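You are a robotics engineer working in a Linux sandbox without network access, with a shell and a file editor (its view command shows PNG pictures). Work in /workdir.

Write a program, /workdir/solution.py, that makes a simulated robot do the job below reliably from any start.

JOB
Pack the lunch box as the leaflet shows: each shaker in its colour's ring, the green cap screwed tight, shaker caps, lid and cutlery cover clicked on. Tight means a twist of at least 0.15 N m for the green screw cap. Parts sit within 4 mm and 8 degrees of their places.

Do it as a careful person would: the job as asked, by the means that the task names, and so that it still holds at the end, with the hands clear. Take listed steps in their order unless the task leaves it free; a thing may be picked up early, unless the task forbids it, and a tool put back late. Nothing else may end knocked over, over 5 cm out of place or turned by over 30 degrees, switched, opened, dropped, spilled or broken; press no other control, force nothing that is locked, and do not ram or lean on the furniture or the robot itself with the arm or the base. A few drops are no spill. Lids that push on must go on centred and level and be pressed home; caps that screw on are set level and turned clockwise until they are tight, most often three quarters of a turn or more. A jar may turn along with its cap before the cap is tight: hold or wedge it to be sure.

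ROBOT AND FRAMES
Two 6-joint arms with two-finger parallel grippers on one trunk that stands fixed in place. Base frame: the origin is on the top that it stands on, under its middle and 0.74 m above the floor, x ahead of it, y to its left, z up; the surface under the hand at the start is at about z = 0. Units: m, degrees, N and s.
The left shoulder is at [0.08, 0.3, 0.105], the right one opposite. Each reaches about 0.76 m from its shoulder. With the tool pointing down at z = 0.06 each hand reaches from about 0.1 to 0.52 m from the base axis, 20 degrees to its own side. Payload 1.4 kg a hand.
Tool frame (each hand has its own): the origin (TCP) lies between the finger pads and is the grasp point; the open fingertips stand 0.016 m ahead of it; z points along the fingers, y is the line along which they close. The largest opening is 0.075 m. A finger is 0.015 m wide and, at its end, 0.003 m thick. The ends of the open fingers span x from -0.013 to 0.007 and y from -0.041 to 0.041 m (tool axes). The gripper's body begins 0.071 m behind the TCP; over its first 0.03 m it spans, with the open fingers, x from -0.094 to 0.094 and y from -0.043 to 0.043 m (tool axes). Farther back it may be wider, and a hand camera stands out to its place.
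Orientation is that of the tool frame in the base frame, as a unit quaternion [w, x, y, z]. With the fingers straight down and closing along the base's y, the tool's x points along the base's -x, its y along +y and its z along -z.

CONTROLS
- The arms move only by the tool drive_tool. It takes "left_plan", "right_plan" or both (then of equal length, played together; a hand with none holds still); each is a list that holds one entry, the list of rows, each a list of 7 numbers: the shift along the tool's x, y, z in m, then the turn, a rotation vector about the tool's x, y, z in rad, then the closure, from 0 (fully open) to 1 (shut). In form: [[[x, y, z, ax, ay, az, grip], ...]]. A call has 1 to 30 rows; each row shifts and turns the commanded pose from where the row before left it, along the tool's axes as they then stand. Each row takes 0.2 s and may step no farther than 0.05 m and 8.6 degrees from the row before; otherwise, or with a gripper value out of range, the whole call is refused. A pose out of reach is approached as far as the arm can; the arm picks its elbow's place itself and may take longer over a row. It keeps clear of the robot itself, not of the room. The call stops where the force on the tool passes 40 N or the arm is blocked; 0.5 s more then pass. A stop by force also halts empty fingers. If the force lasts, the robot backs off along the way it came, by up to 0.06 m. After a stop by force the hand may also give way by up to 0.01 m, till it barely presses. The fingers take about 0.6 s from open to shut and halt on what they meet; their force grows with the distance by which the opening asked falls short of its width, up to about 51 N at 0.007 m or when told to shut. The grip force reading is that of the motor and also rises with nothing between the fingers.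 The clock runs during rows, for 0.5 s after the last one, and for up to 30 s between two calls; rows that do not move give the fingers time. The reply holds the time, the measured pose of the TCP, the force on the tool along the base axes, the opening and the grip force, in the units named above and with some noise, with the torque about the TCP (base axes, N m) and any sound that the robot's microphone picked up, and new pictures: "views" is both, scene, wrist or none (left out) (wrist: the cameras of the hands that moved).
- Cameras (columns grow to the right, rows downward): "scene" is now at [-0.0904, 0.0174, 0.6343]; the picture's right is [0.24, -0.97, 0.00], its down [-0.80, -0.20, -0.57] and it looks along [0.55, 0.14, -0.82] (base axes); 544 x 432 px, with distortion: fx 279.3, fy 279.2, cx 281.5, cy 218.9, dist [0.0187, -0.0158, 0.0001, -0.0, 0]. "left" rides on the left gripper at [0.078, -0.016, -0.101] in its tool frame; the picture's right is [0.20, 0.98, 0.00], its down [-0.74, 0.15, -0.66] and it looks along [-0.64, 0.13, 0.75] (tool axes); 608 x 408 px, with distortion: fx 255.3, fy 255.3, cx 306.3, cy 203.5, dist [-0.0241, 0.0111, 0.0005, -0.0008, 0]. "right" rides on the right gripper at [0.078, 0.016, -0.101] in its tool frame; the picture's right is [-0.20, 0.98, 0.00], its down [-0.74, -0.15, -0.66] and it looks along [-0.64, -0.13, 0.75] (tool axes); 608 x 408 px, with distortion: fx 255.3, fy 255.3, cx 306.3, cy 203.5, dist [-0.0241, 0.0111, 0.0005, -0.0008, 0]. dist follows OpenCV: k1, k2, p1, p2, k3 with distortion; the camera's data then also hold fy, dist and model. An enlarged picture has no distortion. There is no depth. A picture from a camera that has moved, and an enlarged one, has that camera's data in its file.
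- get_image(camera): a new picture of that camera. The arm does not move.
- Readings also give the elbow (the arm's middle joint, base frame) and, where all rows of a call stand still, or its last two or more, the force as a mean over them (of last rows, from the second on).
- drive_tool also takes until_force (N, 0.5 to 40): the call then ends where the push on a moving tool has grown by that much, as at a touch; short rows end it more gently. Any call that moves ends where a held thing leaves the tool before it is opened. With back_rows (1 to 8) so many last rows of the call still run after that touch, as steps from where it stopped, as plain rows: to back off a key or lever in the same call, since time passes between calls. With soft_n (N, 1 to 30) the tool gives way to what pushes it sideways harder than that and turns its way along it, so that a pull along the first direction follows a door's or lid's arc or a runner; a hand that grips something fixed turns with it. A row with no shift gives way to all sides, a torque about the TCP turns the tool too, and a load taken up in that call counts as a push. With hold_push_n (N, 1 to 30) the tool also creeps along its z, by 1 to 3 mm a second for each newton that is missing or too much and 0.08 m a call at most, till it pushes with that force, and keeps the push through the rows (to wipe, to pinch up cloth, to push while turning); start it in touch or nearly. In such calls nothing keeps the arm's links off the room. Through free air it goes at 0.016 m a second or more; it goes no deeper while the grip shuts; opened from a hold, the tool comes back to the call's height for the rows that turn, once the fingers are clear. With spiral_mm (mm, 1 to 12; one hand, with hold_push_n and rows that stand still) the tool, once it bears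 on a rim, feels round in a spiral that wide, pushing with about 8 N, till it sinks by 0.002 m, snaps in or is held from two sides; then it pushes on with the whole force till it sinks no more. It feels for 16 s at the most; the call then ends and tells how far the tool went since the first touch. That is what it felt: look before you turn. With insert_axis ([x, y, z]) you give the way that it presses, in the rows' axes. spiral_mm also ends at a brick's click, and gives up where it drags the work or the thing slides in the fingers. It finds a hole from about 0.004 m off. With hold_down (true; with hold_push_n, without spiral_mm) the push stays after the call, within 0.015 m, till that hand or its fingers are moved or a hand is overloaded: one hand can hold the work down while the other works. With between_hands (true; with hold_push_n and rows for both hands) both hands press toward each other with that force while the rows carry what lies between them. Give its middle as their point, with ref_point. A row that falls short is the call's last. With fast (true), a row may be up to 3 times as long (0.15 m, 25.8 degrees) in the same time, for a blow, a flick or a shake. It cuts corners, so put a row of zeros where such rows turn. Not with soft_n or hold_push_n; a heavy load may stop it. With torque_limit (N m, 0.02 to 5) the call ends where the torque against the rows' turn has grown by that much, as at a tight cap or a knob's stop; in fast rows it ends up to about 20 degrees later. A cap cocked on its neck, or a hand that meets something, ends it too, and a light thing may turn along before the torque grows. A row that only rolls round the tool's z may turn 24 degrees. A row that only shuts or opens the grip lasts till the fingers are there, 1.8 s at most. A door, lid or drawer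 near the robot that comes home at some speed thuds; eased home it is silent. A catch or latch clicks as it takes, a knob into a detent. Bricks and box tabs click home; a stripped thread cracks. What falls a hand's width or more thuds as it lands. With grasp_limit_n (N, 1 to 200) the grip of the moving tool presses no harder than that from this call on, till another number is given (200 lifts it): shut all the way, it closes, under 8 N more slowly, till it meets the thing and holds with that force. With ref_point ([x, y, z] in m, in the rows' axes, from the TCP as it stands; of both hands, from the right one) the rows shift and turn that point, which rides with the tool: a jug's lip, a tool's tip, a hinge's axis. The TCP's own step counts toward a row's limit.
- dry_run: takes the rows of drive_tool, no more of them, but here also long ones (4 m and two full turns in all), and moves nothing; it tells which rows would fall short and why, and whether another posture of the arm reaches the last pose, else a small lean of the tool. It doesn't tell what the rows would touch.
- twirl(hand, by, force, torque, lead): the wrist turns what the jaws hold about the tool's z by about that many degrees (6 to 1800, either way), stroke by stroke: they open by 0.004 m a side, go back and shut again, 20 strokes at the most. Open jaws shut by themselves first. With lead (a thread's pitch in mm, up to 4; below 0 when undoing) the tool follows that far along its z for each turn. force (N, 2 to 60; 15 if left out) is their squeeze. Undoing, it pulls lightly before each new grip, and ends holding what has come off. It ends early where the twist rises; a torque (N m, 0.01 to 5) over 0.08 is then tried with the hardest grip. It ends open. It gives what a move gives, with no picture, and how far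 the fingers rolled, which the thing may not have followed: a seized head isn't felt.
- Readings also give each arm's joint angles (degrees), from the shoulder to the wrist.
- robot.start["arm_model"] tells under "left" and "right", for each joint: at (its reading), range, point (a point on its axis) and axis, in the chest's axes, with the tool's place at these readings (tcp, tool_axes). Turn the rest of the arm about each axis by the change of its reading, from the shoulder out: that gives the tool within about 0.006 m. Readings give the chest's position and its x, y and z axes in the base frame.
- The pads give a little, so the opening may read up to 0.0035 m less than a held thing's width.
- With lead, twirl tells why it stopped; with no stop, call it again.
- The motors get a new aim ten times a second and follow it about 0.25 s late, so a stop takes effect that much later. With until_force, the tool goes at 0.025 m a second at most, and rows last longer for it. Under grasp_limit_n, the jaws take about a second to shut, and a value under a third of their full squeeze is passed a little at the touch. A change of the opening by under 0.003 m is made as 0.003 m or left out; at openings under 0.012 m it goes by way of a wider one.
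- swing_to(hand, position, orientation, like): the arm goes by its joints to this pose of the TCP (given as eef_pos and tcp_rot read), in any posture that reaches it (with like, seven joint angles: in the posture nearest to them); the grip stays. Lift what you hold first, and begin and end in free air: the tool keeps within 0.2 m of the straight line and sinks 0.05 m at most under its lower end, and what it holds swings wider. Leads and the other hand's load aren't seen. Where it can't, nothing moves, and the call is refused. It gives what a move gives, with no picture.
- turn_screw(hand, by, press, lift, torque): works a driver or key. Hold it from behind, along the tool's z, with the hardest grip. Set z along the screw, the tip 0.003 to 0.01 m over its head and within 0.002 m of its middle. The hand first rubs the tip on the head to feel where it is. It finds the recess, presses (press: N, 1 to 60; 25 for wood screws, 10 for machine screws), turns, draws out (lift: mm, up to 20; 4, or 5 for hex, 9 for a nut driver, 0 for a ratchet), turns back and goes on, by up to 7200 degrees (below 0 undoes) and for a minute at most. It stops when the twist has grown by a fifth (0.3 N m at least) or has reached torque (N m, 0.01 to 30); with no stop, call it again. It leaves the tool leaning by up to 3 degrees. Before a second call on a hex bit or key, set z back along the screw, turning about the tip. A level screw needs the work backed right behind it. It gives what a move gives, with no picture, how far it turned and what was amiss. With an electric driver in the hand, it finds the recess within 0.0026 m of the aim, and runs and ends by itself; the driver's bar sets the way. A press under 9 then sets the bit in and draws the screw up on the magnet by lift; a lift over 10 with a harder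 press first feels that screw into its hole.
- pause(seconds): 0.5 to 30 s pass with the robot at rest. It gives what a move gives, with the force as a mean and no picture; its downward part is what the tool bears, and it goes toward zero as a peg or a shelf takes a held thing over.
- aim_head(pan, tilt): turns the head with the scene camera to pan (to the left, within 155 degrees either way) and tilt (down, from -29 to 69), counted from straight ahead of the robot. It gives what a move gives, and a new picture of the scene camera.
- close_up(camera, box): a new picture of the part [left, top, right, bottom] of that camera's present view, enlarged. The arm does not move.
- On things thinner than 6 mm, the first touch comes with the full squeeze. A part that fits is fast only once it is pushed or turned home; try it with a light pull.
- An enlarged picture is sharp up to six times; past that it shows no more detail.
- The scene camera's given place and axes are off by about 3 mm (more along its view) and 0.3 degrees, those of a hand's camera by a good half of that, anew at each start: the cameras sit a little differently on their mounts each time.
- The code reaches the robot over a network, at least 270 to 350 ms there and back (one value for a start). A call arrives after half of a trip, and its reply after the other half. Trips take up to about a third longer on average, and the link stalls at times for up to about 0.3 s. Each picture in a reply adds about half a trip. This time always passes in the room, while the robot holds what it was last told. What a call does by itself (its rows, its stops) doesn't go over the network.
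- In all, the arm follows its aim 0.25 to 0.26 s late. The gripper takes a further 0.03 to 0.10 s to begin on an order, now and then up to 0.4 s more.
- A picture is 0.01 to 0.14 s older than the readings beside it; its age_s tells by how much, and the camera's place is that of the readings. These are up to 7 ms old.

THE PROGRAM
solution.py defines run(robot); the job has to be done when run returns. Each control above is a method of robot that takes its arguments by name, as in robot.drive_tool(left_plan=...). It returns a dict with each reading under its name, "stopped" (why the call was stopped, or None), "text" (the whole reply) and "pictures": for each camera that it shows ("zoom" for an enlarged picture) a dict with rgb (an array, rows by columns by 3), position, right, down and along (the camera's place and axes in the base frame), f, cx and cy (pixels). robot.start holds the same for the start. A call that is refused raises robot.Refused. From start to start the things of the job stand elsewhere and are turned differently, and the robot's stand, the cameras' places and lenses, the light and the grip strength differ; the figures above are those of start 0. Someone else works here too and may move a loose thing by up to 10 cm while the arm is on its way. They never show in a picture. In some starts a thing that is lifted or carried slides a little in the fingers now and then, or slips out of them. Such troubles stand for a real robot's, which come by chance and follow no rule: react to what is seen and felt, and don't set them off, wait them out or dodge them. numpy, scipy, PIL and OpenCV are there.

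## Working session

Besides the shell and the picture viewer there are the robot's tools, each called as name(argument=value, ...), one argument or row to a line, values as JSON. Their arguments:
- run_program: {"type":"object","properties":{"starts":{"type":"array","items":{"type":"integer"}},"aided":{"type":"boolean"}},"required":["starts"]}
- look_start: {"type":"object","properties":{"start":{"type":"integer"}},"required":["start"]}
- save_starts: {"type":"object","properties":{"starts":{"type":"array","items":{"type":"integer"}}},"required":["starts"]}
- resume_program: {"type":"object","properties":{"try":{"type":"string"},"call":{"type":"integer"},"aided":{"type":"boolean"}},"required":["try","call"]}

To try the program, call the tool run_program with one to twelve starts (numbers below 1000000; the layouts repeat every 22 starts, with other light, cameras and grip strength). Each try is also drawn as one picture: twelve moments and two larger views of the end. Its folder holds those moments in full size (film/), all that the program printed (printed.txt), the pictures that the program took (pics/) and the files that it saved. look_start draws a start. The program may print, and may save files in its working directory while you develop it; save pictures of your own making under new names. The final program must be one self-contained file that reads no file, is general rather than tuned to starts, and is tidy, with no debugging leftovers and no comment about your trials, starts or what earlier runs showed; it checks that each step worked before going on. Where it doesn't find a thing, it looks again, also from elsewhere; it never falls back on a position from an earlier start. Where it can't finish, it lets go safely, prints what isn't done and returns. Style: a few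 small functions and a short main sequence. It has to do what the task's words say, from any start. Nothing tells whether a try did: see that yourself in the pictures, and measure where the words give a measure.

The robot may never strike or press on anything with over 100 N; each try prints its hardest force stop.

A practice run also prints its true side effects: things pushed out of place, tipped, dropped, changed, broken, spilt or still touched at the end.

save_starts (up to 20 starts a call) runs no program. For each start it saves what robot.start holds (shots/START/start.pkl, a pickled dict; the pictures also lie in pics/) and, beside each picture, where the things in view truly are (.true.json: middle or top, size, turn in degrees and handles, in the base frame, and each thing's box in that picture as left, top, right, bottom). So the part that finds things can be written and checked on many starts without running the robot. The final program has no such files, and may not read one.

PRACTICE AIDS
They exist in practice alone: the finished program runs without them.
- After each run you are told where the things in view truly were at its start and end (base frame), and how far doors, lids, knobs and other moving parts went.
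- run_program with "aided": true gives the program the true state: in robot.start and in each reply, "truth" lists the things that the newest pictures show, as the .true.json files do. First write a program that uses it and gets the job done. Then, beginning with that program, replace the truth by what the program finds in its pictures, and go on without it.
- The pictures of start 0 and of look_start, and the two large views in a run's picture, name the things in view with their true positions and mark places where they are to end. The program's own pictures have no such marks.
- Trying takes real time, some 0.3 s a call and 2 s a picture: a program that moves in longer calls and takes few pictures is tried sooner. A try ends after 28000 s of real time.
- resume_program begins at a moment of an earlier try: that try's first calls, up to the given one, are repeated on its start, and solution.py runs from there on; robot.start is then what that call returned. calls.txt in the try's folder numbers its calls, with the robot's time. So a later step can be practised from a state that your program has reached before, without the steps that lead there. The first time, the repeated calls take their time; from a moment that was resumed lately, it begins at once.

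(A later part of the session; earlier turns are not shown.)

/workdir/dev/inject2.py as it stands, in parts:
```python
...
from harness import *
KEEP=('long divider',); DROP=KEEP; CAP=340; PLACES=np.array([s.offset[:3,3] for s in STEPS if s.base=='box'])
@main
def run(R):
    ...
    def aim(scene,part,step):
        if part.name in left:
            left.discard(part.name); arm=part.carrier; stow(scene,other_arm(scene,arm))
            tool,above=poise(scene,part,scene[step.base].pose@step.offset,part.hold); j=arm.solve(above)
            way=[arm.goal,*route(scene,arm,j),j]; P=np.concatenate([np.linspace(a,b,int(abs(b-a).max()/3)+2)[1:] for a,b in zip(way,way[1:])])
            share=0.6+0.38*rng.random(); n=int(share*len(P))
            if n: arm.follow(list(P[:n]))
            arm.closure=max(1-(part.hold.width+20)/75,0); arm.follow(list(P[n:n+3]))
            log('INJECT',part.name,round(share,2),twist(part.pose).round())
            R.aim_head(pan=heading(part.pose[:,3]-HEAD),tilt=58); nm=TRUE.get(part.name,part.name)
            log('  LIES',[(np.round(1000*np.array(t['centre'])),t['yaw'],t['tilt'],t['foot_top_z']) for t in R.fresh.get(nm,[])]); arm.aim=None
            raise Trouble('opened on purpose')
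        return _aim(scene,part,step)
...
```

```bash
cd /workdir; sed -i -e "s/^KEEP=('long divider',); DROP=KEEP; CAP=340/KEEP=('long divider','short divider'); DROP=KEEP; CAP=430/" -e "s/share=0.6+0.38\*rng.random();/share=0.6+0.38*rng.random(); share*=scene['box'].pose[1,3]<280 or part.name[0]=='s';/" dev/inject2.py; grep -n "KEEP=\|share=" dev/inject2.py | cut -c1-150; cp dev/inject2.py solution.py
```

```text
4:KEEP=('long divider','short divider'); DROP=KEEP; CAP=430; PLACES=np.array([s.offset[:3,3] for s in STEPS if s.base=='box'])
15:            share=0.6+0.38*rng.random(); share*=scene['box'].pose[1,3]<280 or part.name[0]=='s'; n=int(share*len(P))
```

run_program(
  starts=[352,18,9,21,15,16],
  aided=true,
)

```text
start 352: the program ran to its end; ended at 404 s after 154 calls; force stops 0; side effects: none; picture: runs/060_start352/film.png
truly, at the start (base frame, m): lunch box middle [0.305, 0.249, 0.021], turned -97.0 degrees; long divider middle [0.486, 0.246, 0.024], turned -85.0 degrees; short divider middle [0.442, 0.242, 0.024], turned -85.0 degrees; ice pack middle [0.428, -0.124, 0.018], turned -92.0 degrees; frittata square middle [0.173, 0.139, 0.015], turned 85.0 degrees; frittata square middle [0.542, -0.154, 0.015], turned -13.0 degrees; orange tomato middle [0.558, -0.073, 0.012], turned -99.0 degrees; orange tomato middle [0.595, -0.019, 0.012], turned -143.0 degrees; orange tomato middle [0.414, 0.068, 0.018], turned 116.0 degrees; dressing pot middle [0.128, -0.135, 0.022], turned -170.0 degrees; salt shaker middle [0.121, 0.18, 0.022], turned -119.0 degrees; pepper shaker middle [0.278, 0.008, 0.022], turned 177.0 degrees; travel fork middle [0.421, 0.471, 0.016], turned -118.0 degrees; travel spoon middle [0.468,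 0.446, 0.016], turned -118.0 degrees; green screw cap middle [0.248, -0.052, 0.008], turned 171.0 degrees; white shaker cap middle [0.099, 0.098, 0.006], turned -153.0 degrees
truly, at the end (base frame, m): lunch box middle [0.305, 0.25, 0.021], turned -97.0 degrees; long divider middle [0.305, 0.249, 0.022], turned -97.0 degrees; short divider middle [0.304, 0.249, 0.022], turned -7.0 degrees; ice pack middle [0.428, -0.124, 0.018], turned -92.0 degrees; frittata square middle [0.173, 0.139, 0.015], turned 85.0 degrees; frittata square middle [0.542, -0.154, 0.015], turned -13.0 degrees; orange tomato middle [0.558, -0.073, 0.012], turned -99.0 degrees; orange tomato middle [0.595, -0.019, 0.012], turned -143.0 degrees; orange tomato middle [0.414, 0.068, 0.018], turned 116.0 degrees; dressing pot middle [0.128, -0.135, 0.022], turned -170.0 degrees; salt shaker middle [0.121, 0.18, 0.022], turned -119.0 degrees; pepper shaker middle [0.278, 0.008, 0.022], turned 177.0 degrees; travel fork middle [0.421, 0.471, 0.016], turned -118.0 degrees; travel spoon middle [0.468, 0.446, 0.016], turned -118.0 degrees; green screw cap middle [0.248, -0.052, 0.008], turned 171.0 degrees; white shaker cap middle [0.099, 0.098, 0.006], turned -153.0 degrees
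calls 154 t 403.5 cpu 30 MB 276

start 18: the program ran to its end; ended at 1078 s after 430 calls; force stops 1, the hardest at 40 N; side effects: lb long is still touched; picture: runs/060_start18/film.png
truly, at the start (base frame, m): lunch box middle [0.295, 0.193, 0.021], turned -92.0 degrees; long divider middle [0.489, 0.166, 0.024], turned -82.0 degrees; short divider middle [0.446, 0.16, 0.024], turned -82.0 degrees; ice pack middle [0.069, 0.138, 0.018], turned 163.0 degrees; frittata square middle [0.462, -0.159, 0.021], turned -57.0 degrees; frittata square middle [0.396, 0.026, 0.015], turned -103.0 degrees; orange tomato middle [0.074, -0.066, 0.012], turned 169.0 degrees; orange tomato middle [0.339, -0.24, 0.012], turned -149.0 degrees; orange tomato middle [0.392, -0.168, 0.018], turned -160.0 degrees; dressing pot middle [0.294, -0.132, 0.022], turned -131.0 degrees; salt shaker middle [0.178, -0.065, 0.022], turned -109.0 degrees; pepper shaker middle [0.098, -0.129, 0.022], turned -171.0 degrees; travel fork middle [0.415, 0.422, 0.016], turned -95.0 degrees; travel spoon middle [0.468, 0.418, 0.016], turned -95.0 degrees; green screw cap middle [0.182, -0.207, 0.008], turned -3.0 degrees; white shaker cap middle [0.464, -0.25, 0.006], turned -19.0 degrees
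truly, at the end (base frame, m): lunch box middle [0.304, 0.195, 0.021], turned -92.0 degrees; long divider middle [0.234, -0.02, 0.023], turned -60.0 degrees; short divider middle [0.257, 0.163, 0.009], turned -96.0 degrees; ice pack middle [0.069, 0.138, 0.018], turned 163.0 degrees; frittata square middle [0.462, -0.159, 0.021], turned -57.0 degrees; frittata square middle [0.443, 0.052, 0.015], turned -103.0 degrees; orange tomato middle [0.074, -0.066, 0.012], turned 169.0 degrees; orange tomato middle [0.339, -0.24, 0.012], turned -149.0 degrees; orange tomato middle [0.392, -0.168, 0.018], turned -160.0 degrees; dressing pot middle [0.298, -0.144, 0.022], turned -131.0 degrees; salt shaker middle [0.178, -0.065, 0.022], turned -109.0 degrees; pepper shaker middle [0.098, -0.129, 0.022], turned -171.0 degrees; travel fork middle [0.415, 0.422, 0.016], turned -95.0 degrees; travel spoon middle [0.468, 0.418, 0.016], turned -95.0 degrees; green screw cap middle [0.182, -0.207, 0.008], turned -3.0 degrees; white shaker cap middle [0.464, -0.25, 0.006], turned -19.0 degrees
 "/workdir/src/g_arm.py", line 153, in slide
    self.follow(self.line(self.tool(self.goal), tool, step))
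    ~~~~~~~~~~~^^^^^^^^^^^^^^^^^^^^^^^^^^^^^^^^^^^^^^^^^^^^^
  File "/workdir/src/g_arm.py", line 131, in follow
    self.command(aims)
    ~~~~~~~~~~~~^^^^^^
  File "/workdir/src/g_arm.py", line 104, in command
    reply = self.robot.drive_tool(**{self.hand + '_plan': [rows[first:first + 30]]}, grasp_limit_n=self.squeeze)
  File "/workdir/dev/harness.py", line 26, in f
    if s.n>s.cap: raise KeyboardInterrupt('cap')
                  ^^^^^^^^^^^^^^^^^^^^^^^^^^^^^^
KeyboardInterrupt: cap

calls 431 t 1078.0 cpu 126 MB 285

start 9: the program ran to its end; ended at 717 s after 272 calls; force stops 0; side effects: none; picture: runs/060_start9/film.png
truly, at the start (base frame, m): lunch box middle [0.302, 0.268, 0.021], turned -90.0 degrees; long divider middle [0.459, 0.253, 0.024], turned -94.0 degrees; short divider middle [0.415, 0.256, 0.024], turned -94.0 degrees; ice pack middle [0.126, -0.133, 0.018], turned 95.0 degrees; frittata square middle [0.306, -0.04, 0.015], turned 69.0 degrees; frittata square middle [0.389, -0.046, 0.021], turned -124.0 degrees; orange tomato middle [0.475, 0.117, 0.012], turned 4.0 degrees; orange tomato middle [0.244, 0.095, 0.012], turned 142.0 degrees; orange tomato middle [0.278, -0.147, 0.012], turned -122.0 degrees; dressing pot middle [0.149, 0.156, 0.022], turned -137.0 degrees; salt shaker middle [0.092, 0.092, 0.022], turned -87.0 degrees; pepper shaker middle [0.619, 0.02, 0.022], turned -162.0 degrees; travel fork middle [0.401, 0.498, 0.016], turned -68.0 degrees; travel spoon middle [0.45, 0.517, 0.016], turned -68.0 degrees; green screw cap middle [0.326, 0.059, 0.008], turned 21.0 degrees; white shaker cap middle [0.1, -0.023, 0.006], turned -53.0 degrees
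truly, at the end (base frame, m): lunch box middle [0.3, 0.271, 0.021], turned -90.0 degrees; long divider middle [0.3, 0.271, 0.022], turned 90.0 degrees; short divider middle [0.3, 0.271, 0.022], turned 0.0 degrees; ice pack middle [0.126, -0.133, 0.018], turned 95.0 degrees; frittata square middle [0.306, -0.04, 0.015], turned 69.0 degrees; frittata square middle [0.389, -0.046, 0.021], turned -124.0 degrees; orange tomato middle [0.475, 0.117, 0.012], turned 4.0 degrees; orange tomato middle [0.244, 0.095, 0.012], turned 142.0 degrees; orange tomato middle [0.278, -0.147, 0.012], turned -122.0 degrees; dressing pot middle [0.149, 0.156, 0.022], turned -137.0 degrees; salt shaker middle [0.092, 0.092, 0.022], turned -87.0 degrees; pepper shaker middle [0.619, 0.02, 0.022], turned -162.0 degrees; travel fork middle [0.401, 0.498, 0.016], turned -68.0 degrees; travel spoon middle [0.45, 0.517, 0.016], turned -68.0 degrees; green screw cap middle [0.326, 0.059, 0.008], turned 21.0 degrees; white shaker cap middle [0.1, -0.023, 0.006], turned -53.0 degrees
calls 272 t 716.6 cpu 111 MB 283

start 21: the program ran to its end; ended at 1214 s after 430 calls; force stops 0; side effects: lb short is still touched; picture: runs/060_start21/film.png
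truly, at the start (base frame, m): lunch box middle [0.305, 0.381, 0.021], turned -93.0 degrees; long divider middle [0.475, 0.369, 0.024], turned -86.0 degrees; short divider middle [0.432, 0.366, 0.024], turned -86.0 degrees; ice pack middle [0.152, 0.161, 0.018], turned 49.0 degrees; frittata square middle [0.241, 0.104, 0.015], turned -106.0 degrees; frittata square middle [0.406, 0.194, 0.021], turned 110.0 degrees; orange tomato middle [0.297, 0.097, 0.012], turned 109.0 degrees; orange tomato middle [0.323, 0.039, 0.012], turned -83.0 degrees; orange tomato middle [0.573, 0.091, 0.012], turned -64.0 degrees; dressing pot middle [0.111, 0.417, 0.022], turned 144.0 degrees; salt shaker middle [0.309, 0.176, 0.022], turned -22.0 degrees; pepper shaker middle [0.084, 0.046, 0.022], turned -99.0 degrees; travel fork middle [0.435, 0.576, 0.016], turned -89.0 degrees; travel spoon middle [0.488, 0.577, 0.016], turned -89.0 degrees; green screw cap middle [0.258, -0.008, 0.008], turned 0.0 degrees; white shaker cap middle [0.518, -0.057, 0.006], turned -59.0 degrees
truly, at the end (base frame, m): lunch box middle [0.305, 0.381, 0.021], turned -93.0 degrees; long divider middle [0.305, 0.381, 0.022], turned -93.0 degrees; short divider middle [0.458, 0.259, 0.02], turned 180.0 degrees; ice pack middle [0.152, 0.161, 0.018], turned 49.0 degrees; frittata square middle [0.241, 0.104, 0.015], turned -106.0 degrees; frittata square middle [0.406, 0.194, 0.021], turned 110.0 degrees; orange tomato middle [0.297, 0.097, 0.012], turned 109.0 degrees; orange tomato middle [0.323, 0.039, 0.012], turned -83.0 degrees; orange tomato middle [0.573, 0.091, 0.012], turned -64.0 degrees; dressing pot middle [0.111, 0.417, 0.022], turned 144.0 degrees; salt shaker middle [0.309, 0.176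, 0.022], turned -22.0 degrees; pepper shaker middle [0.084, 0.046, 0.022], turned -99.0 degrees; travel fork middle [0.435, 0.576, 0.016], turned -89.0 degrees; travel spoon middle [0.488, 0.577, 0.016], turned -89.0 degrees; green screw cap middle [0.258, -0.008, 0.008], turned 0.0 degrees; white shaker cap middle [0.518, -0.057, 0.006], turned -59.0 degrees
 "/workdir/src/g_arm.py", line 153, in slide
    self.follow(self.line(self.tool(self.goal), tool, step))
    ~~~~~~~~~~~^^^^^^^^^^^^^^^^^^^^^^^^^^^^^^^^^^^^^^^^^^^^^
  File "/workdir/src/g_arm.py", line 131, in follow
    self.command(aims)
    ~~~~~~~~~~~~^^^^^^
  File "/workdir/src/g_arm.py", line 104, in command
    reply = self.robot.drive_tool(**{self.hand + '_plan': [rows[first:first + 30]]}, grasp_limit_n=self.squeeze)
  File "/workdir/dev/harness.py", line 26, in f
    if s.n>s.cap: raise KeyboardInterrupt('cap')
                  ^^^^^^^^^^^^^^^^^^^^^^^^^^^^^^
KeyboardInterrupt: cap

calls 431 t 1214.3 cpu 169 MB 510

start 15: the program ran to its end; ended at 623 s after 185 calls; force stops 0; side effects: none; picture: runs/060_start15/film.png
truly, at the start (base frame, m): lunch box middle [0.298, 0.319, 0.021], turned -82.0 degrees; long divider middle [0.491, 0.242, 0.024], turned -93.0 degrees; short divider middle [0.447, 0.245, 0.024], turned -93.0 degrees; ice pack middle [0.32, 0.004, 0.018], turned -75.0 degrees; frittata square middle [0.603, -0.12, 0.015], turned 100.0 degrees; frittata square middle [0.567, -0.044, 0.015], turned 22.0 degrees; orange tomato middle [0.353, -0.137, 0.012], turned 180.0 degrees; orange tomato middle [0.376, -0.091, 0.012], turned -96.0 degrees; orange tomato middle [0.312, -0.087, 0.012], turned 95.0 degrees; dressing pot middle [0.222, -0.022,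 0.022], turned 72.0 degrees; salt shaker middle [0.213, 0.159, 0.022], turned 77.0 degrees; pepper shaker middle [0.297, 0.143, 0.022], turned -42.0 degrees; travel fork middle [0.368, 0.538, 0.016], turned -95.0 degrees; travel spoon middle [0.421, 0.534, 0.016], turned -95.0 degrees; green screw cap middle [0.139, 0.146, 0.008], turned 147.0 degrees; white shaker cap middle [0.188, -0.11, 0.006], turned 150.0 degrees
truly, at the end (base frame, m): lunch box middle [0.298, 0.319, 0.021], turned -82.0 degrees; long divider middle [0.523, 0.241, 0.011], turned -89.0 degrees; short divider middle [0.445, 0.247, 0.024], turned -93.0 degrees; ice pack middle [0.32, 0.004, 0.018], turned -75.0 degrees; frittata square middle [0.603, -0.12, 0.015], turned 100.0 degrees; frittata square middle [0.567, -0.044, 0.015], turned 22.0 degrees; orange tomato middle [0.353, -0.137, 0.012], turned 180.0 degrees; orange tomato middle [0.376, -0.091, 0.012], turned -96.0 degrees; orange tomato middle [0.312, -0.087, 0.012], turned 95.0 degrees; dressing pot middle [0.222, -0.022, 0.022], turned 72.0 degrees; salt shaker middle [0.213, 0.159, 0.022], turned 77.0 degrees; pepper shaker middle [0.297, 0.143, 0.022], turned -42.0 degrees; travel fork middle [0.368, 0.538, 0.016], turned -95.0 degrees; travel spoon middle [0.421, 0.534, 0.016], turned -95.0 degrees; green screw cap middle [0.139, 0.146, 0.008], turned 147.0 degrees; white shaker cap middle [0.188, -0.11, 0.006], turned 150.0 degrees
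calls 185 t 623.0 cpu 159 MB 279

start 16: the program ran to its end; ended at 1007 s after 406 calls; force stops 0; side effects: none; picture: runs/060_start16/film.png
truly, at the start (base frame, m): lunch box middle [0.201, 0.517, 0.021], turned -90.0 degrees; long divider middle [0.369, 0.505, 0.024], turned -90.0 degrees; short divider middle [0.325, 0.505, 0.024], turned -90.0 degrees; ice pack middle [0.205, 0.255, 0.018], turned 4.0 degrees; frittata square middle [0.423, 0.111, 0.015], turned 38.0 degrees; frittata square middle [0.204, 0.17, 0.015], turned 155.0 degrees; orange tomato middle [0.309, 0.356, 0.012], turned 144.0 degrees; orange tomato middle [0.472, 0.286, 0.012], turned 107.0 degrees; orange tomato middle [0.288, 0.209, 0.018], turned 68.0 degrees; salt shaker middle [-0.044, 0.152, 0.022], turned -130.0 degrees; pepper shaker middle [0.013, 0.45, 0.022], turned 163.0 degrees; travel fork middle [0.268, 0.735, 0.016], turned -105.0 degrees; travel spoon middle [0.319, 0.722, 0.016], turned -105.0 degrees; green screw cap middle [-0.039, 0.259, 0.008], turned -74.0 degrees; white shaker cap middle [-0.045, 0.422, 0.006], turned 89.0 degrees; black shaker cap middle [0.115, 0.161, 0.006], turned -20.0 degrees
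truly, at the end (base frame, m): lunch box middle [0.201, 0.513, 0.021], turned -90.0 degrees; long divider middle [0.201, 0.513, 0.022], turned -90.0 degrees; short divider middle [0.201, 0.513, 0.022], turned -180.0 degrees; ice pack middle [0.205, 0.255, 0.018], turned 4.0 degrees; frittata square middle [0.423, 0.111, 0.015], turned 38.0 degrees; frittata square middle [0.204, 0.17, 0.015], turned 155.0 degrees; orange tomato middle [0.309, 0.356, 0.012], turned 144.0 degrees; orange tomato middle [0.472, 0.286, 0.012], turned 107.0 degrees; orange tomato middle [0.288, 0.209, 0.018], turned 68.0 degrees; dressing pot middle [0.172, 0.349, 0.022], turned -154.0 degrees; salt shaker middle [-0.044, 0.152, 0.022], turned -130.0 degrees; pepper shaker middle [0.013, 0.45, 0.022], turned 163.0 degrees; travel fork middle [0.268, 0.735, 0.016], turned -105.0 degrees; travel spoon middle [0.319, 0.722, 0.016], turned -105.0 degrees; green screw cap middle [-0.039, 0.259, 0.008], turned -74.0 degrees; white shaker cap middle [-0.045, 0.422, 0.006], turned 89.0 degrees
calls 406 t 1007.2 cpu 107 MB 326
```

```bash
cd /workdir; cp tmp/solution_057.py solution.py; for s in 352 18 9 21 15 16; do echo == $s; grep -E "INJECT|LIES|fallen|Trouble|grasp |draw|---|propped|packed|Not done|caught|flat|TRUE|lost|Interrupt:|taken|Error" runs/060_start$s/log.txt | cut -c1-130 | head -34; done
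```

```text
== 352
--- long divider # 85
  grasp long divider [ 0.1  0.3 -2.7 -0.6  0.2  0.1] opening 1.9 3 51.3
  TRUE [ 1.   0.1  4.  -0. ] tilt 0 top 40
--- short divider # 122
  grasp short divider [ 0.3 -0.1 -0.6 -0.3  0.2  0.2] opening 1.9 3 50.9
  TRUE [ 1.1 -0.9  4.  90. ] tilt 0 top 40
The lunch box is packed.
== 18
--- long divider # 85
  grasp long divider [ 0.4  0.6 -0.9 -0.2  0.3 -0.1] opening 2.1 3 48.3
INJECT long divider 0.81 [298. 198.  82.   0.   1. -92.]
  LIES [(array([327., 180.,  26.]), -89.0, 90, [0.004, 0.047])]
Trouble: opened on purpose
--- long divider # 106
  fallen long divider True 0.8 307 [296.7 169.4  51.6 -20.5  -4.9 -94.3]
  fallen long divider True 0.87 146 [337.4 187.5 -13.8  25.7  21.  103.2]
  fallen long divider True 0.75 281 [318.9 176.3  18.9  10.3  14.3  96.6]
  fallen long divider False 0.92 284 [333.2 185.4  19.5  -6.8  -8.1 -88.3]
flat right 24 6.1 [333. 185.  19.  -7.  -8. -88.]
  grasp long divider [-0.4  0.6  1.1 -0.2 -0.2  0.1] opening 35.1 35 23.9
  taken [ 0.3  0.8  1.3 -0.3  0.3 -0.3] 2.2 60.1 35.1
  TRUE [ 0. -0.  4.  1.] tilt 0 top 40
--- short divider # 188
  grasp short divider [-0.5 -0.3 -0.2  0.1  0.1 -0.1] opening 2.0 3 60.0
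INJECT short divider 0.83 [298. 198.  98.  -0.  -0.  -2.]
  LIES [(array([273., 152.,  31.]), -63.0, 65, [0.003, 0.058])]
Trouble: opened on purpose
--- short divider # 206
  fallen short divider True 0.4 239 [323.4 169.2  46.9  -8.3 -40.2   5.7]
  fallen short divider True 0.95 225 [296.4 228.4  44.6  -8.5 -44.8  91.1]
  fallen short divider False 0.47 93 [295.5 206.    1.9   4.6  -4.    3.6]
  fallen short divider False 0.95 215 [278.5 157.7  27.6 -29.2 -14.7 117.5]
  grasp short divider [ 0.1 -0.5  0.4 -0.2  0.   0.2] opening 0.0 3 13.9
Trouble: the fingers missed the short divider
--- short divider # 234
  propped short divider 0.57 0.91 126 [ -0.1  -0.2 -16.2   4.8  -0.5  -4.2]
  grasp short divider [ 0.6 -0.  -0.  -0.   0.2  0. ] opening 0.0 3 31.0
Trouble: the fingers missed the short divider
--- short divider # 252
  grasp short divider [ 0.1 -0.2  0.8 -0.   0.2  0.2] opening 2.8 3 57.9
Trouble: the short divider cannot be lined up with the box
--- short divider # 354
== 9
--- long divider # 87
  grasp long divider [-0.1 -0.7  0.1 -0.1  0.1 -0.2] opening 2.1 3 59.0
INJECT long divider 0.82 [306. 272.  62.   1.  -1. -91.]
  LIES [(array([321., 261.,  41.]), -91.0, 11, [0.004, 0.079])]
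Trouble: opened on purpose
--- long divider # 107
  fallen long divider True 0.96 297 [313.8 255.7  38.8 -10.   -9.  -91.8]
  fallen long divider False 0.85 291 [320.1 252.6  47.1 -20.   -1.  -94.1]
  fallen long divider False 0.85 258 [341.6 261.5  17.8  -0.1  14.7  88.7]
  grasp long divider [-0.2  0.7  0.3  0.  -0.3  0.2] opening 1.9 3 50.3
  caught [-2.5 -0.4 19.5  0.1  0.3  0.1] [0, 0]
  TRUE [  0.  -1.   4. 180.] tilt 0 top 40
--- short divider # 180
  grasp short divider [-0.5 -0.8 -0.6  0.   0.2 -0.1] opening 2.1 3 50.9
INJECT short divider 0.82 [306. 275.  81.   0.   0.  -3.]
  LIES [(array([302., 270.,  41.]), -11.0, 15, [0.006, 0.076])]
Trouble: opened on purpose
--- short divider # 198
  fallen short divider True 0.92 189 [308.  273.3  26.1   1.5 -13.5  -9.6]
  fallen short divider False 0.91 150 [307.8 282.4  20.2 -42.8   1.1  -4.1]
  fallen short divider False 0.59 197 [314.  252.8  15.4   0.7 -13.   94.7]
  fallen short divider False 0.69 138 [314.6 299.4   5.9  12.6  12.8  90. ]
  fallen short divider False 0.87 162 [297.8 289.6  45.6  44.4  42.5  85. ]
  grasp short divider [-0.4 -0.3 -0.2  0.1 -0.1 -0.1] opening 2.2 3 51.3
  caught [-0.2  0.1 21.6 -0.2 -1.7  0.2] [0, 0]
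  TRUE [ 0.  0.  4. 90.] tilt 0 top 40
The lunch box is packed.
== 21
--- long divider # 201
  grasp long divider [ 0.2  0.6 -0.   0.  -0.2  0.1] opening 2.0 3 57.7
INJECT long divider 0.0 [474. 368.  81.   1.   0.  94.]
  LIES [(array([475., 369.,  24.]), -86.0, 0, [0.006, 0.042])]
Trouble: opened on purpose
--- long divider # 217
  fallen long divider True 0.96 272 [474.4 366.9   9.4  -1.2  -1.2  93.8]
  fallen long divider False 0.96 288 [503.1 395.7  45.1  35.4  34.4  89.1]
draw -0.24129959085546648 [ -5.  12. 101.  37.  93. -90.] [494. 394. 101.] [-108.  -23.]
flat left -12 20.0 [544. 422.  50.  -4.  -1.  91.]
Trouble: the left hand cannot get there with the long divider
--- long divider # 236
draw -0.28784979608340633 [-8. 32. 68. 50. 90. -7.] [545. 369. 103.] [-74. -82.]
  propped long divider 0.28 1.0 153 [  2.    0.9 -41.9 -30.3   0.1  -0.4]
Trouble: no hand can get at the long divider
--- long divider # 239
  fallen long divider True 0.96 307 [540.4 398.   16.2 -35.8 -35.8  85. ]
  fallen long divider False 0.98 84 [560.9 378.9  10.  -19.7 -22.7  89.6]
  fallen long divider False 0.97 309 [508.6 395.4  44.8  35.7  34.2  88.3]
draw -0.2990555289789052 [-12.  22.  84.  45.  90.  -7.] [500. 394. 101.] [-108.  -23.]
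draw 0.1976296360998533 [-7. 31. 71. 48. 90. -7.] [543. 359.  97.] [-74.  -9.]
  propped long divider 0.33 0.99 230 [ -1.2   1.9 -33.1 -31.2  -0.5   0.4]
Trouble: no hand can get at the long divider
--- long divider # 255
  fallen long divider True 0.97 283 [479.8 370.2   3.5  -0.2  -1.9  94.8]
  fallen long divider False 0.98 76 [561.8 364.9   9.2 -20.9 -21.5  88.9]
  fallen long divider False 0.96 309 [507.1 394.3  46.3  36.1  33.9  89.4]
  grasp long divider [-0.1 -0.5 -0.3  0.3 -0.1 -0.2] opening 2.0 3 45.9
  TRUE [ 0.  0.  4. -0.] tilt 0 top 40
--- short divider # 298
  grasp short divider [-0.9 -0.2  0.7  0.1 -0.3 -0.1] opening 2.0 3 57.5
INJECT short divider 0.81 [305. 379.  98.  -2.   1.   3.]
  LIES [(array([275., 436.,  44.]), -141.0, 90, [0.042, 0.045])]
Trouble: opened on purpose
== 15
--- long divider # 82
  grasp long divider [-0.6 -0.2  0.6 -0.1 -0.1 -0.2] opening 2.2 3 54.1
INJECT long divider 0.0 [490. 242.  65.   1.   1.  87.]
  LIES [(array([523., 241.,  11.]), -89.0, 124, [0.0, 0.023])]
Trouble: opened on purpose
--- long divider # 101
  fallen long divider True 0.91 268 [524.8 240.8   7.6 -10.9 -21.5  94.1]
  fallen long divider False 0.95 302 [500.4 228.4  40.8  11.9  20.8  81.2]
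draw 4.393322933922981 [21. 26. 77. 53. 89.  1.] [479. 138. 107.] [-83.  72.]
  propped long divider 0.7 0.7 469 [-0.1 -4.5  0.9  7.   1.2  1. ]
  propped long divider 0.84 0.89 333 [  9.7  13.4  62.  -10.6  42.4  -5.4]
flat left -12 11.8 [525. 276.  36.  -3.  -2.  90.]
  propped long divider 0.76 0.88 297 [ -7.3  -9.7  58.9  16.9 -24.2  -0.5]
Trouble: the left hand cannot get there with the long divider
--- long divider # 129
draw -2.7718584947081935 [ 8. 35. 54. 67. 89.  1.] [530. 232. 149.] [-94. -58.]
  propped long divider 0.28 0.45 400 [ -6.4  -8.5 -45.8 -26.1  30.7  -2.7]
  lost long divider 0.28 468
Trouble: the long divider is not where it was
--- long divider # 132
  fallen long divider True 0.91 258 [526.6 241.4   5.6 -11.2 -20.5  93.6]
  fallen long divider False 0.96 155 [548.  242.8   5.1 -16.5 -20.1  90.7]
Trouble: no hand can get at the long divider
--- long divider # 139
  fallen long divider True 0.92 283 [528.4 241.4   3.8  -9.8 -22.3  95. ]
  fallen long divider False 0.94 324 [506.7 230.5  34.4  12.9  19.7  83.2]
draw 8.877463934210393 [-4. 26. 84. 47. 89.  1.] [503. 326.  80.] [-88.  66.]
  propped long divider 0.8 0.9 450 [ 3.   3.1 63.2 -2.  28.5 -0.9]
flat left -24 14.4 [527. 218.  34.  -0.  -1.  90.]
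  propped long divider 0.74 0.92 196 [  4.6 -11.   38.9  14.2 -32.4  -1.7]
Trouble: the left hand cannot get there with the long divider
--- long divider # 150
draw 0.8568896830005022 [ 9. 33. 62. 61. 89.  1.] [526. 222. 126.] [-108.  -20.]
  propped long divider 0.28 0.83 340 [-24.4  -6.7 -50.2 -35.8  23.1  12.4]
== 16
--- long divider # 128
  grasp long divider [ 0.1 -0.1  0.2 -0.  -0.1 -0. ] opening 1.9 3 52.4
INJECT long divider 0.0 [377. 506.  82.   0.   1.  90.]
  LIES [(array([418., 503.,   2.]), -93.0, 90, [0.0, 0.003])]
Trouble: opened on purpose
--- long divider # 144
  fallen long divider True 0.77 299 [379.4 473.1  39.5  29.7  30.8  80.2]
  fallen long divider True 0.76 290 [409.4 491.6   3.7   6.7   9.1  84.6]
  fallen long divider False 0.93 271 [419.8 496.5  11.8  -4.2  -1.9  85.6]
flat left 0 10.2 [420. 497.  12.  -4.  -2.  86.]
  propped long divider 0.69 0.76 343 [  9.6  -5.  -16.3  13.8  -1.    1.3]
  propped long divider 0.67 0.69 314 [-12.5 -10.3  52.1  14.8 -28.4  -2.1]
  propped long divider 0.66 0.72 237 [-18.4 -12.4  65.4  19.4 -32.4  -0.9]
  grasp long divider [ 1.3  4.7 -9.5 -1.   0.2 -0.2] opening 45.7 35 0.0
Trouble: the fingers missed the long divider
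--- long divider # 172
flat left 12 25.0 [427. 506.  -5.   0.   0.  87.]
  propped long divider 0.78 0.82 386 [-0.1  0.1  1.3 11.7  0.1 -0.1]
  propped long divider 0.81 0.84 362 [-1.   0.1  0.9 15.6  0.1 -0. ]
  grasp long divider [-1.1  2.  -9.8 -0.3 -0.   0.2] opening 41.7 35 0.1
Trouble: the fingers missed the long divider
--- long divider # 186
flat left -12 19.7 [426. 505.  -4.   0.   0.  87.]
  propped long divider 0.84 0.86 389 [ 0.2  0.1  0.9 13.5  0.6 -0. ]
  propped long divider 0.84 0.87 389 [ 0.1  0.2  0.5 12.6  0.5 -0. ]
  grasp long divider [ 2.8  3.8 -3.9 -0.8  0.4 -0.2] opening 34.9 35 21.8
  taken [ 0.5 -0.8  0.6  0.3  0.1  0.1] 2.2 47.9 34.9
  taken [0.3 0.1 0.8 0.2 0.2 0.1] 2.2 47.4 2.2
  TRUE [0. 0. 4. 0.] tilt 0 top 40
--- short divider # 264
  grasp short divider [-0.   0.3 -0.3 -0.   0.  -0.1] opening 1.9 3 53.2
INJECT short divider 0.74 [218. 514.  95.  -3.   5.  13.]
  LIES [(array([207., 517.,  42.]), 176.0, 90, [0.038, 0.045])]
Trouble: opened on purpose
```

```bash
cd /workdir; ls src; wc -l src/*; cmp solution.py tmp/solution_057.py && echo same; grep -n "look_after\|fallen_fit\|def clarity" -r src | head -20
```

```text
a_geometry.py
b_solids.py
c_parts.py
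d_fit.py
e_kin.py
f_search.py
g_arm.py
h_scene.py
i_route.py
j_calibrate.py
k_plan.py
l_moves.py
m_job.py
    66 src/a_geometry.py
   118 src/b_solids.py
   123 src/c_parts.py
   203 src/d_fit.py
   100 src/e_kin.py
    75 src/f_search.py
   209 src/g_arm.py
   186 src/h_scene.py
   116 src/i_route.py
   119 src/j_calibrate.py
   130 src/k_plan.py
   840 src/l_moves.py
   137 src/m_job.py
  2422 total
same
src/l_moves.py:218:def fallen_fit(scene, part, view):
src/l_moves.py:230:def clarity(fit):
src/l_moves.py:235:def look_after(scene, part):
src/l_moves.py:246:        fit, kind = max(((fallen_fit(scene, shape, view), shape.kind) for shape in shapes), key=lambda pair: clarity(pair[0]))
src/l_moves.py:259:            look_after(scene, part)
```

```bash
cd /workdir; diff -r tmp/src_057 src | head -230; cat tmp/t348.py
```

```text
diff -r tmp/src_057/h_scene.py src/h_scene.py
10c10,11
<     the places where it was looked for in vain. `shade` is its brightness, between black and white till it is seen from near."""
---
>     the places where it was looked for in vain. `shade` is its brightness, between black and white till it is seen from near.
>     `snags` counts how often its near end and its far end have caught on the way in."""
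15c16
<         self.period, self.hold, self.origin, self.lookout, self.failures = kind.period, None, None, None, []
---
>         self.period, self.hold, self.origin, self.lookout, self.failures, self.snags = kind.period, None, None, None, [], [0, 0]
diff -r tmp/src_057/j_calibrate.py src/j_calibrate.py
106c106
<     for span in (6, 2.5):
---
>     for span in (6, 6, 6, 2.5):
diff -r tmp/src_057/l_moves.py src/l_moves.py
218,219c218,219
< def fallen_at(scene, part, view):
<     """Where a picture shows a flat part near the place where it was lost, be it on top of something; or None."""
---
> def fallen_fit(scene, part, view):
>     """The best fit of a flat part near the place where it was lost, be it on top of something."""
221c221
<     seeds = [at for k, at in enumerate(likely) if all(apart(at, other) > 30 for other in likely[:k])]
---
>     seeds, fits = [at for k, at in enumerate(likely) if all(apart(at, other) > 30 for other in likely[:k])], []
223,227c223,232
<         around = [seed @ turn(z=way) @ shift(x=35) @ turn(z=-way) for way in range(0, 360, 60)]
<         fit = leaning(scene, part, view, [seed, *around])
<         note('  fallen', part.name, round(fit.score, 2), fit.count, twist(inv(part.pose) @ fit.pose).round(1))
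<         if fit.score > 0.84 and fit.count > 150:
<             return fit.pose
---
>         if all(clarity(fit) < 0.9 for fit in fits):
>             around = [seed @ turn(z=way) @ shift(x=35) @ turn(z=-way) for way in range(0, 360, 60)]
>             fits.append(leaning(scene, part, view, [seed, *around]))
>             note('  fallen', part.name, part.kind.thin, round(fits[-1].score, 2), fits[-1].count, twist(fits[-1].pose).round(1))
>     return max(fits, key=clarity)
> 
> 
> def clarity(fit):
>     """The score of a fit, if it rests on enough of a big part's outline."""
>     return fit.score * (fit.count > 150)
231c236,240
<     """Looks from the head where a flat part may have fallen, with the arms in one posture and then in another."""
---
>     """Looks from the head where a flat part may have fallen, with the arms in one posture and then in another.
>     A divider may be on its edge or on its side."""
>     shapes = [copy(part) for _ in range(1 + part.kind.thin)]
>     shapes[-1].lay(True)
>     shapes[-1].put(level(part.pose))
237,238c246,248
<         if (at := fallen_at(scene, part, view)) is not None:
<             return part.put(at)
---
>         fit, kind = max(((fallen_fit(scene, shape, view), shape.kind) for shape in shapes), key=lambda pair: clarity(pair[0]))
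>         if clarity(fit) > 0.84:
>             return part.put(fit.pose if kind is part.kind else fit.pose @ part.kind.toppled)
248c258
<         if part.adrift and part.kind in (LID, COVER):
---
>         if part.adrift and (part.kind.thin or part.kind in (LID, COVER)):
431a442
>     part.origin = level(part.pose, 0)
624a636,637
> # How a divider is set off in turn when it catches: at its near end, inward and aside; at its far end, aside.
> NEAR_NUDGES, FAR_NUDGES = ((0, 0), (3, 0), (1.5, 1.5), (1.5, -1.5), (-2, 0), (4.5, 0)), (0, 0, 2, -2, 3.5, -3.5)
756a770,777
> def nudge(part, aside):
>     """The pose, from its target, at which a part that has caught is tried."""
>     if not part.kind.thin:
>         return shift(y=aside * (part.kind in CUTLERY))
>     (inward, near), far = (nudges[count % len(nudges)] for nudges, count in zip((NEAR_NUDGES, FAR_NUDGES), part.snags))
>     return pose((inward, near + far / 2, 0), (0, 0, np.degrees(far / 2 / part.kind.half)))
> 
> 
760,762c781,782
<     for attempt, nudge in enumerate((0, 0, 1.4, -1.4)):
<         nudge *= part.kind.thin or part.kind in CUTLERY and not trim.any()
<         target = shift(*trim) @ aim_at(scene, part, step) @ shift(y=nudge)
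---
>     for attempt, aside in enumerate((0, 0, 1.4, -1.4)):
>         target = shift(*trim) @ aim_at(scene, part, step) @ nudge(part, 0 if trim.any() else aside)
775c795,796
<         note('  caught', twist(inv(target) @ part.pose).round(1))
---
>         note('  caught', twist(inv(target) @ part.pose).round(1), part.snags)
>         part.snags[int(proud(part, target) < 30)] += 1
import sys,os; sys.path.insert(0,'/workdir/dev'); os.chdir('/workdir/tmp/w')
from harness import *
import builtins; print=builtins.print; G["note"]=print
C={'18':(143,(299,199,-92),'312 168 43 -91 t11'),'9':(143,(306,272,-90),'322 258 42 -90 t11'),'1':(141,(359,275,-46),'358 274 38 147 t79'),'5':(164,(301,155,8),'299 193 30 3 t95')}
for s in sys.argv[1:]:
    n,(x,y,a),tr=C[s]; d='/workdir/runs/059_start'+s; scene=load(None,d+'/ck_calibrated.pkl'); scene.arms=[]
    if s=='5': scene['box'].put(pose((254,173,0),(0,0,-134)))
    p=scene['long divider']; p.put(pose((x,y,0),(0,0,a))); p.lose(0); v=View(load_pic(d+'/pics/%03d_zoom.png'%n)); G['head_view']=lambda *a:[v]
    t=time.time(); print('==',s,tr); look_after(scene,p); print('  ->',p.known,carried(p.pose,(0,0,18)).round(),heading(p.pose[:,0]).round(),lean(p.pose).round(),round(time.time()-t))
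```

```bash
cd /workdir; sed -n 150,330p src/l_moves.py
```

```text
    note('  along', part.name, round(fit.score, 2), fit.count, round(along, 2), round(aside, 2), twist(inv(before) @ fit.pose).round(1), [round(each.score, 2) for each in fits])
    return fit.score > 0.6 and abs(aside) < 0.5 and abs(slid(part)) < 12


def blur(scene, arm, part, tool):
    """How loosely a picture taken with the tool at this pose would pin a part down."""
    view, held = copy(arm.frame), held_by(scene, arm)
    view.pose = tool @ arm.mount
    view.screens = hand_bodies(tool, arm.opening) + ([(held.kind.solids, tool @ held.offset)] if held else [])
    outline = Outline(view, part.kind.solids[:1], part.pose, most=150)
    if outline.coloured.sum() < 15:
        return np.inf
    slope = outline.misses(part.pose)[1][outline.coloured]
    doubt = np.diag(inv(slope.T @ slope * min(20 / len(slope), 0.5) + np.diag([0.1, 0.1, 1, 5, 5, 1])))
    return np.sqrt(doubt[0] + doubt[1] + doubt[5] * np.radians(part.kind.radius) ** 2 * bool(part.kind.period))


def look_at(scene, arm, part, above, onward=SINK):
    """A picture of a part from a pose over it, or from the best pose near by if that one shows it badly."""
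    best, middle = (blur(scene, arm, part, above) if ease(scene, arm, above, arm.gape) > 0 else np.inf, above), level(above)
    note('  blur', part.name, round(best[0], 2))
    if best[0] > (1 if part.kind.thin else 1.7):
        attitudes = [inv(middle) @ above] + [turn(x=180)] * (not held_by(scene, arm))
        tools = [middle @ turn(z=spin) @ shift(*aside) @ attitude for attitude in attitudes for spin in (0, 40, -40, 80, -80)
                 for aside in product((0, -50, 60, 150), (0, 70, -70, 150, -150), (15, 70))]
        gaps = room(scene, tools, *outfit(scene, arm), held_by(scene, arm))
        options = [(blur(scene, arm, part, tool) + norm(twist(inv(above) @ tool)) / 500, tool)
                   for tool, gap in zip(tools, gaps) if gap > 10 and ease(scene, arm, tool, arm.gape) > 3]
        best = min([best, *options], key=lambda option: option[0])
        note('  side view', round(best[0], 2), twist(inv(middle) @ best[1] @ inv(above) @ middle).round())
    travel(scene, arm, best[1], onward=onward)
    view = arm.look()
    keep_up(scene, view)
    return view


def shown(scene, view, places):
    """Which of some places a picture shows."""
    view = copy(view)
    view.screens = [*view.screens, *scene.bodies(), (STAND, np.eye(4))]
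    return view.inside(view.pixels(places)) & ~view.hidden(places)


def beneath(camera, places):
    """Which of some places a camera looks steeply down on. Seen from aside, a white thing in shade looks like the table."""
    return norm(places[:, :2] - camera[:2, 3], axis=1) < 0.55 * camera[2, 3]


def comb(scene, parts, views):
    """Looks the table over from the hands till some parts are found, first where no picture shows it yet."""
    places = np.array([(x, y, 15) for x in range(-110, 700, 25) for y in range(-900, 1000, 25)])
    places = places[(scene.beyond(places) < 120) & within_reach(places) & vacant(scene.bodies(), places)]
    worth = np.where(np.any([shown(scene, view, places) for view in views], 0), 1.0, 40.0)
    options = [(arm, tool, seen & beneath(tool @ arm.mount, places))
               for arm in scene.arms for _, tool, seen in perches(scene, arm, places)]
    for _ in range(min(len(options), 24)):
        arm, tool, seen = options.pop(np.argmax([seen @ worth for _, _, seen in options]))
        with suppress(Trouble):
            arm.closure = 0.0
            travel(scene, arm, tool)
        views.append(arm.look())
        worth *= np.where(seen, np.where(shown(scene, views[-1], places), 0.2, 0.6), 1)
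        find(scene, parts, views[-1:], 0.1, views[-1].eye[:2], 250)
        note('  comb', arm.hand, tool[:3, 3].round(), (worth > 9).sum(), [part.known for part in parts if not part.known or len(parts) < 3])
        if all(part.known for part in parts):
            return


def fallen_fit(scene, part, view):
    """The best fit of a flat part near the place where it was lost, be it on top of something."""
    likely = [at for _, at, _ in search([view], part.kind, 20, part.pose[:2, 3], 150)]
    seeds, fits = [at for k, at in enumerate(likely) if all(apart(at, other) > 30 for other in likely[:k])], []
    for seed in [part.pose, *seeds[:3]]:
        if all(clarity(fit) < 0.9 for fit in fits):
            around = [seed @ turn(z=way) @ shift(x=35) @ turn(z=-way) for way in range(0, 360, 60)]
            fits.append(leaning(scene, part, view, [seed, *around]))
            note('  fallen', part.name, part.kind.thin, round(fits[-1].score, 2), fits[-1].count, twist(fits[-1].pose).round(1))
    return max(fits, key=clarity)


def clarity(fit):
    """The score of a fit, if it rests on enough of a big part's outline."""
    return fit.score * (fit.count > 150)


def look_after(scene, part):
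    """Looks from the head where a flat part may have fallen, with the arms in one posture and then in another.
    A divider may be on its edge or on its side."""
    shapes = [copy(part) for _ in range(1 + part.kind.thin)]
    shapes[-1].lay(True)
    shapes[-1].put(level(part.pose))
    area = carried(part.pose, block(2 * part.kind.radius + 130, 2 * part.kind.radius + 130, 0, 60))
    for posture in (PARKED, TUCKED):
        for arm in scene.arms:
            stow(scene, arm, posture)
        view, = head_view(scene, heading(part.pose[:, 3] - HEAD), lambda whole: [whole.crop(area)])
        fit, kind = max(((fallen_fit(scene, shape, view), shape.kind) for shape in shapes), key=lambda pair: clarity(pair[0]))
        if clarity(fit) > 0.84:
            return part.put(fit.pose if kind is part.kind else fit.pose @ part.kind.toppled)


def seek(scene, parts):
    """Finds those of some parts that are missing: from the head, with the arms in two postures, then from the hands.
    A find that isn't clear counts only when there is no better one."""
    def missing():
        return [part for part in parts if not part.known]

    for part in missing():
        if part.adrift and (part.kind.thin or part.kind in (LID, COVER)):
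            look_after(scene, part)
    views = survey(scene, missing(), [PARKED, TUCKED]) if missing() else []
    if missing():
        comb(scene, missing(), views)
    find(scene, parts, views, -0.1, *scene.zone)
    if missing():
        raise Trouble('not found: ' + ', '.join(part.name for part in missing()))


# ---------------------------------------------------------------- picking up and putting down

def poise(scene, part, at, hold):
    """The tool's pose for a hold on a part at a pose, and the pose clear above that."""
    cost, tool = stance(scene, part, at, hold)
    if cost > 130:
        raise Trouble(f'the {hold.arm.hand} hand cannot get there with the {part.name}')
    return tool, shift(z=headroom(scene, part, at)) @ tool


def widest(scene, part, hold, tool):
    """The opening that leaves the fingers most play between a part and what is round it."""
    def play(opening):
        gap = room(scene, [tool, shift(z=12) @ tool], *hand_points(hold.arm.hand, opening), part).min()
        guard = min(crowding(hold.arm.solve(shift(z=up) @ tool), opening) for up in (0, 20, 40))
        return min(gap + 2.5, guard - 2, (opening - hold.width) / 2) + 0.03 * opening

    in_tray = part.kind in CUTLERY and part.pose[2, 3] > 50
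    return hold.width + 3 if in_tray else max(np.minimum(hold.gape + np.arange(0, 13, 2), WIDEST), key=play)


def approach(scene, part, hold):
    """Brings the open hand over a part, following it if it has been moved. Gives the tool's pose for the grip."""
    arm, off = hold.arm, np.inf
    for _ in range(6):
        tool, above = poise(scene, part, part.steady, hold)
        if off > 15:
            arm.closure = 1 - min(hold.gape + 25, WIDEST) / WIDEST
            off = locate(scene, part, look_at(scene, arm, part, above))
            tell_apart(scene, arm, part)
            continue
        arm.closure = 1 - widest(scene, part, hold, tool) / WIDEST
        travel(scene, arm, above, 1.5)
        if part.kind.thin or blur(scene, arm, part, arm.pose) > 3:
            return tool
        before = part.steady
        off = locate(scene, part, arm.look(part.hem if part.kind.radius < 70 else None))
        if off < 3:
            return part.steady @ inv(before) @ tool
    raise Trouble(f'the {part.name} does not keep its place')


def has(hold):
    """Whether the fingers feel something that fits a hold."""
    return hold.arm.clench > 0.7 and hold.arm.opening > max(hold.width - 4.5, 1.2)


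def attach(scene, part, hold, tool):
    """Counts a part as held, by fingers that were to close at the pose `tool`."""
    miss = inv(hold.arm.pose) @ tool
    part.carrier, part.offset, part.hold, part.adrift = hold.arm, shift(miss[0, 3], 0, miss[2, 3]) @ inv(hold.grasp), hold, False
    if part.kind.thin:
        sight_along(scene, part)


def clasp(part, hold):
    """Shuts the fingers on a part. On a soft one they are sent no farther than its width, as a step begun in touch would
    bruise it. They pass that width by more or less, so they open and try again till they feel enough."""
    if not part.kind.soft:
        return hold.arm.grip(0, part.kind.force)
    for count in range(13):
        hold.arm.grip(hold.width - 0.7 * max(count - 8, 0), part.kind.force)
        note('  clasp', count, round(hold.arm.opening, 1), hold.arm.clench)
```

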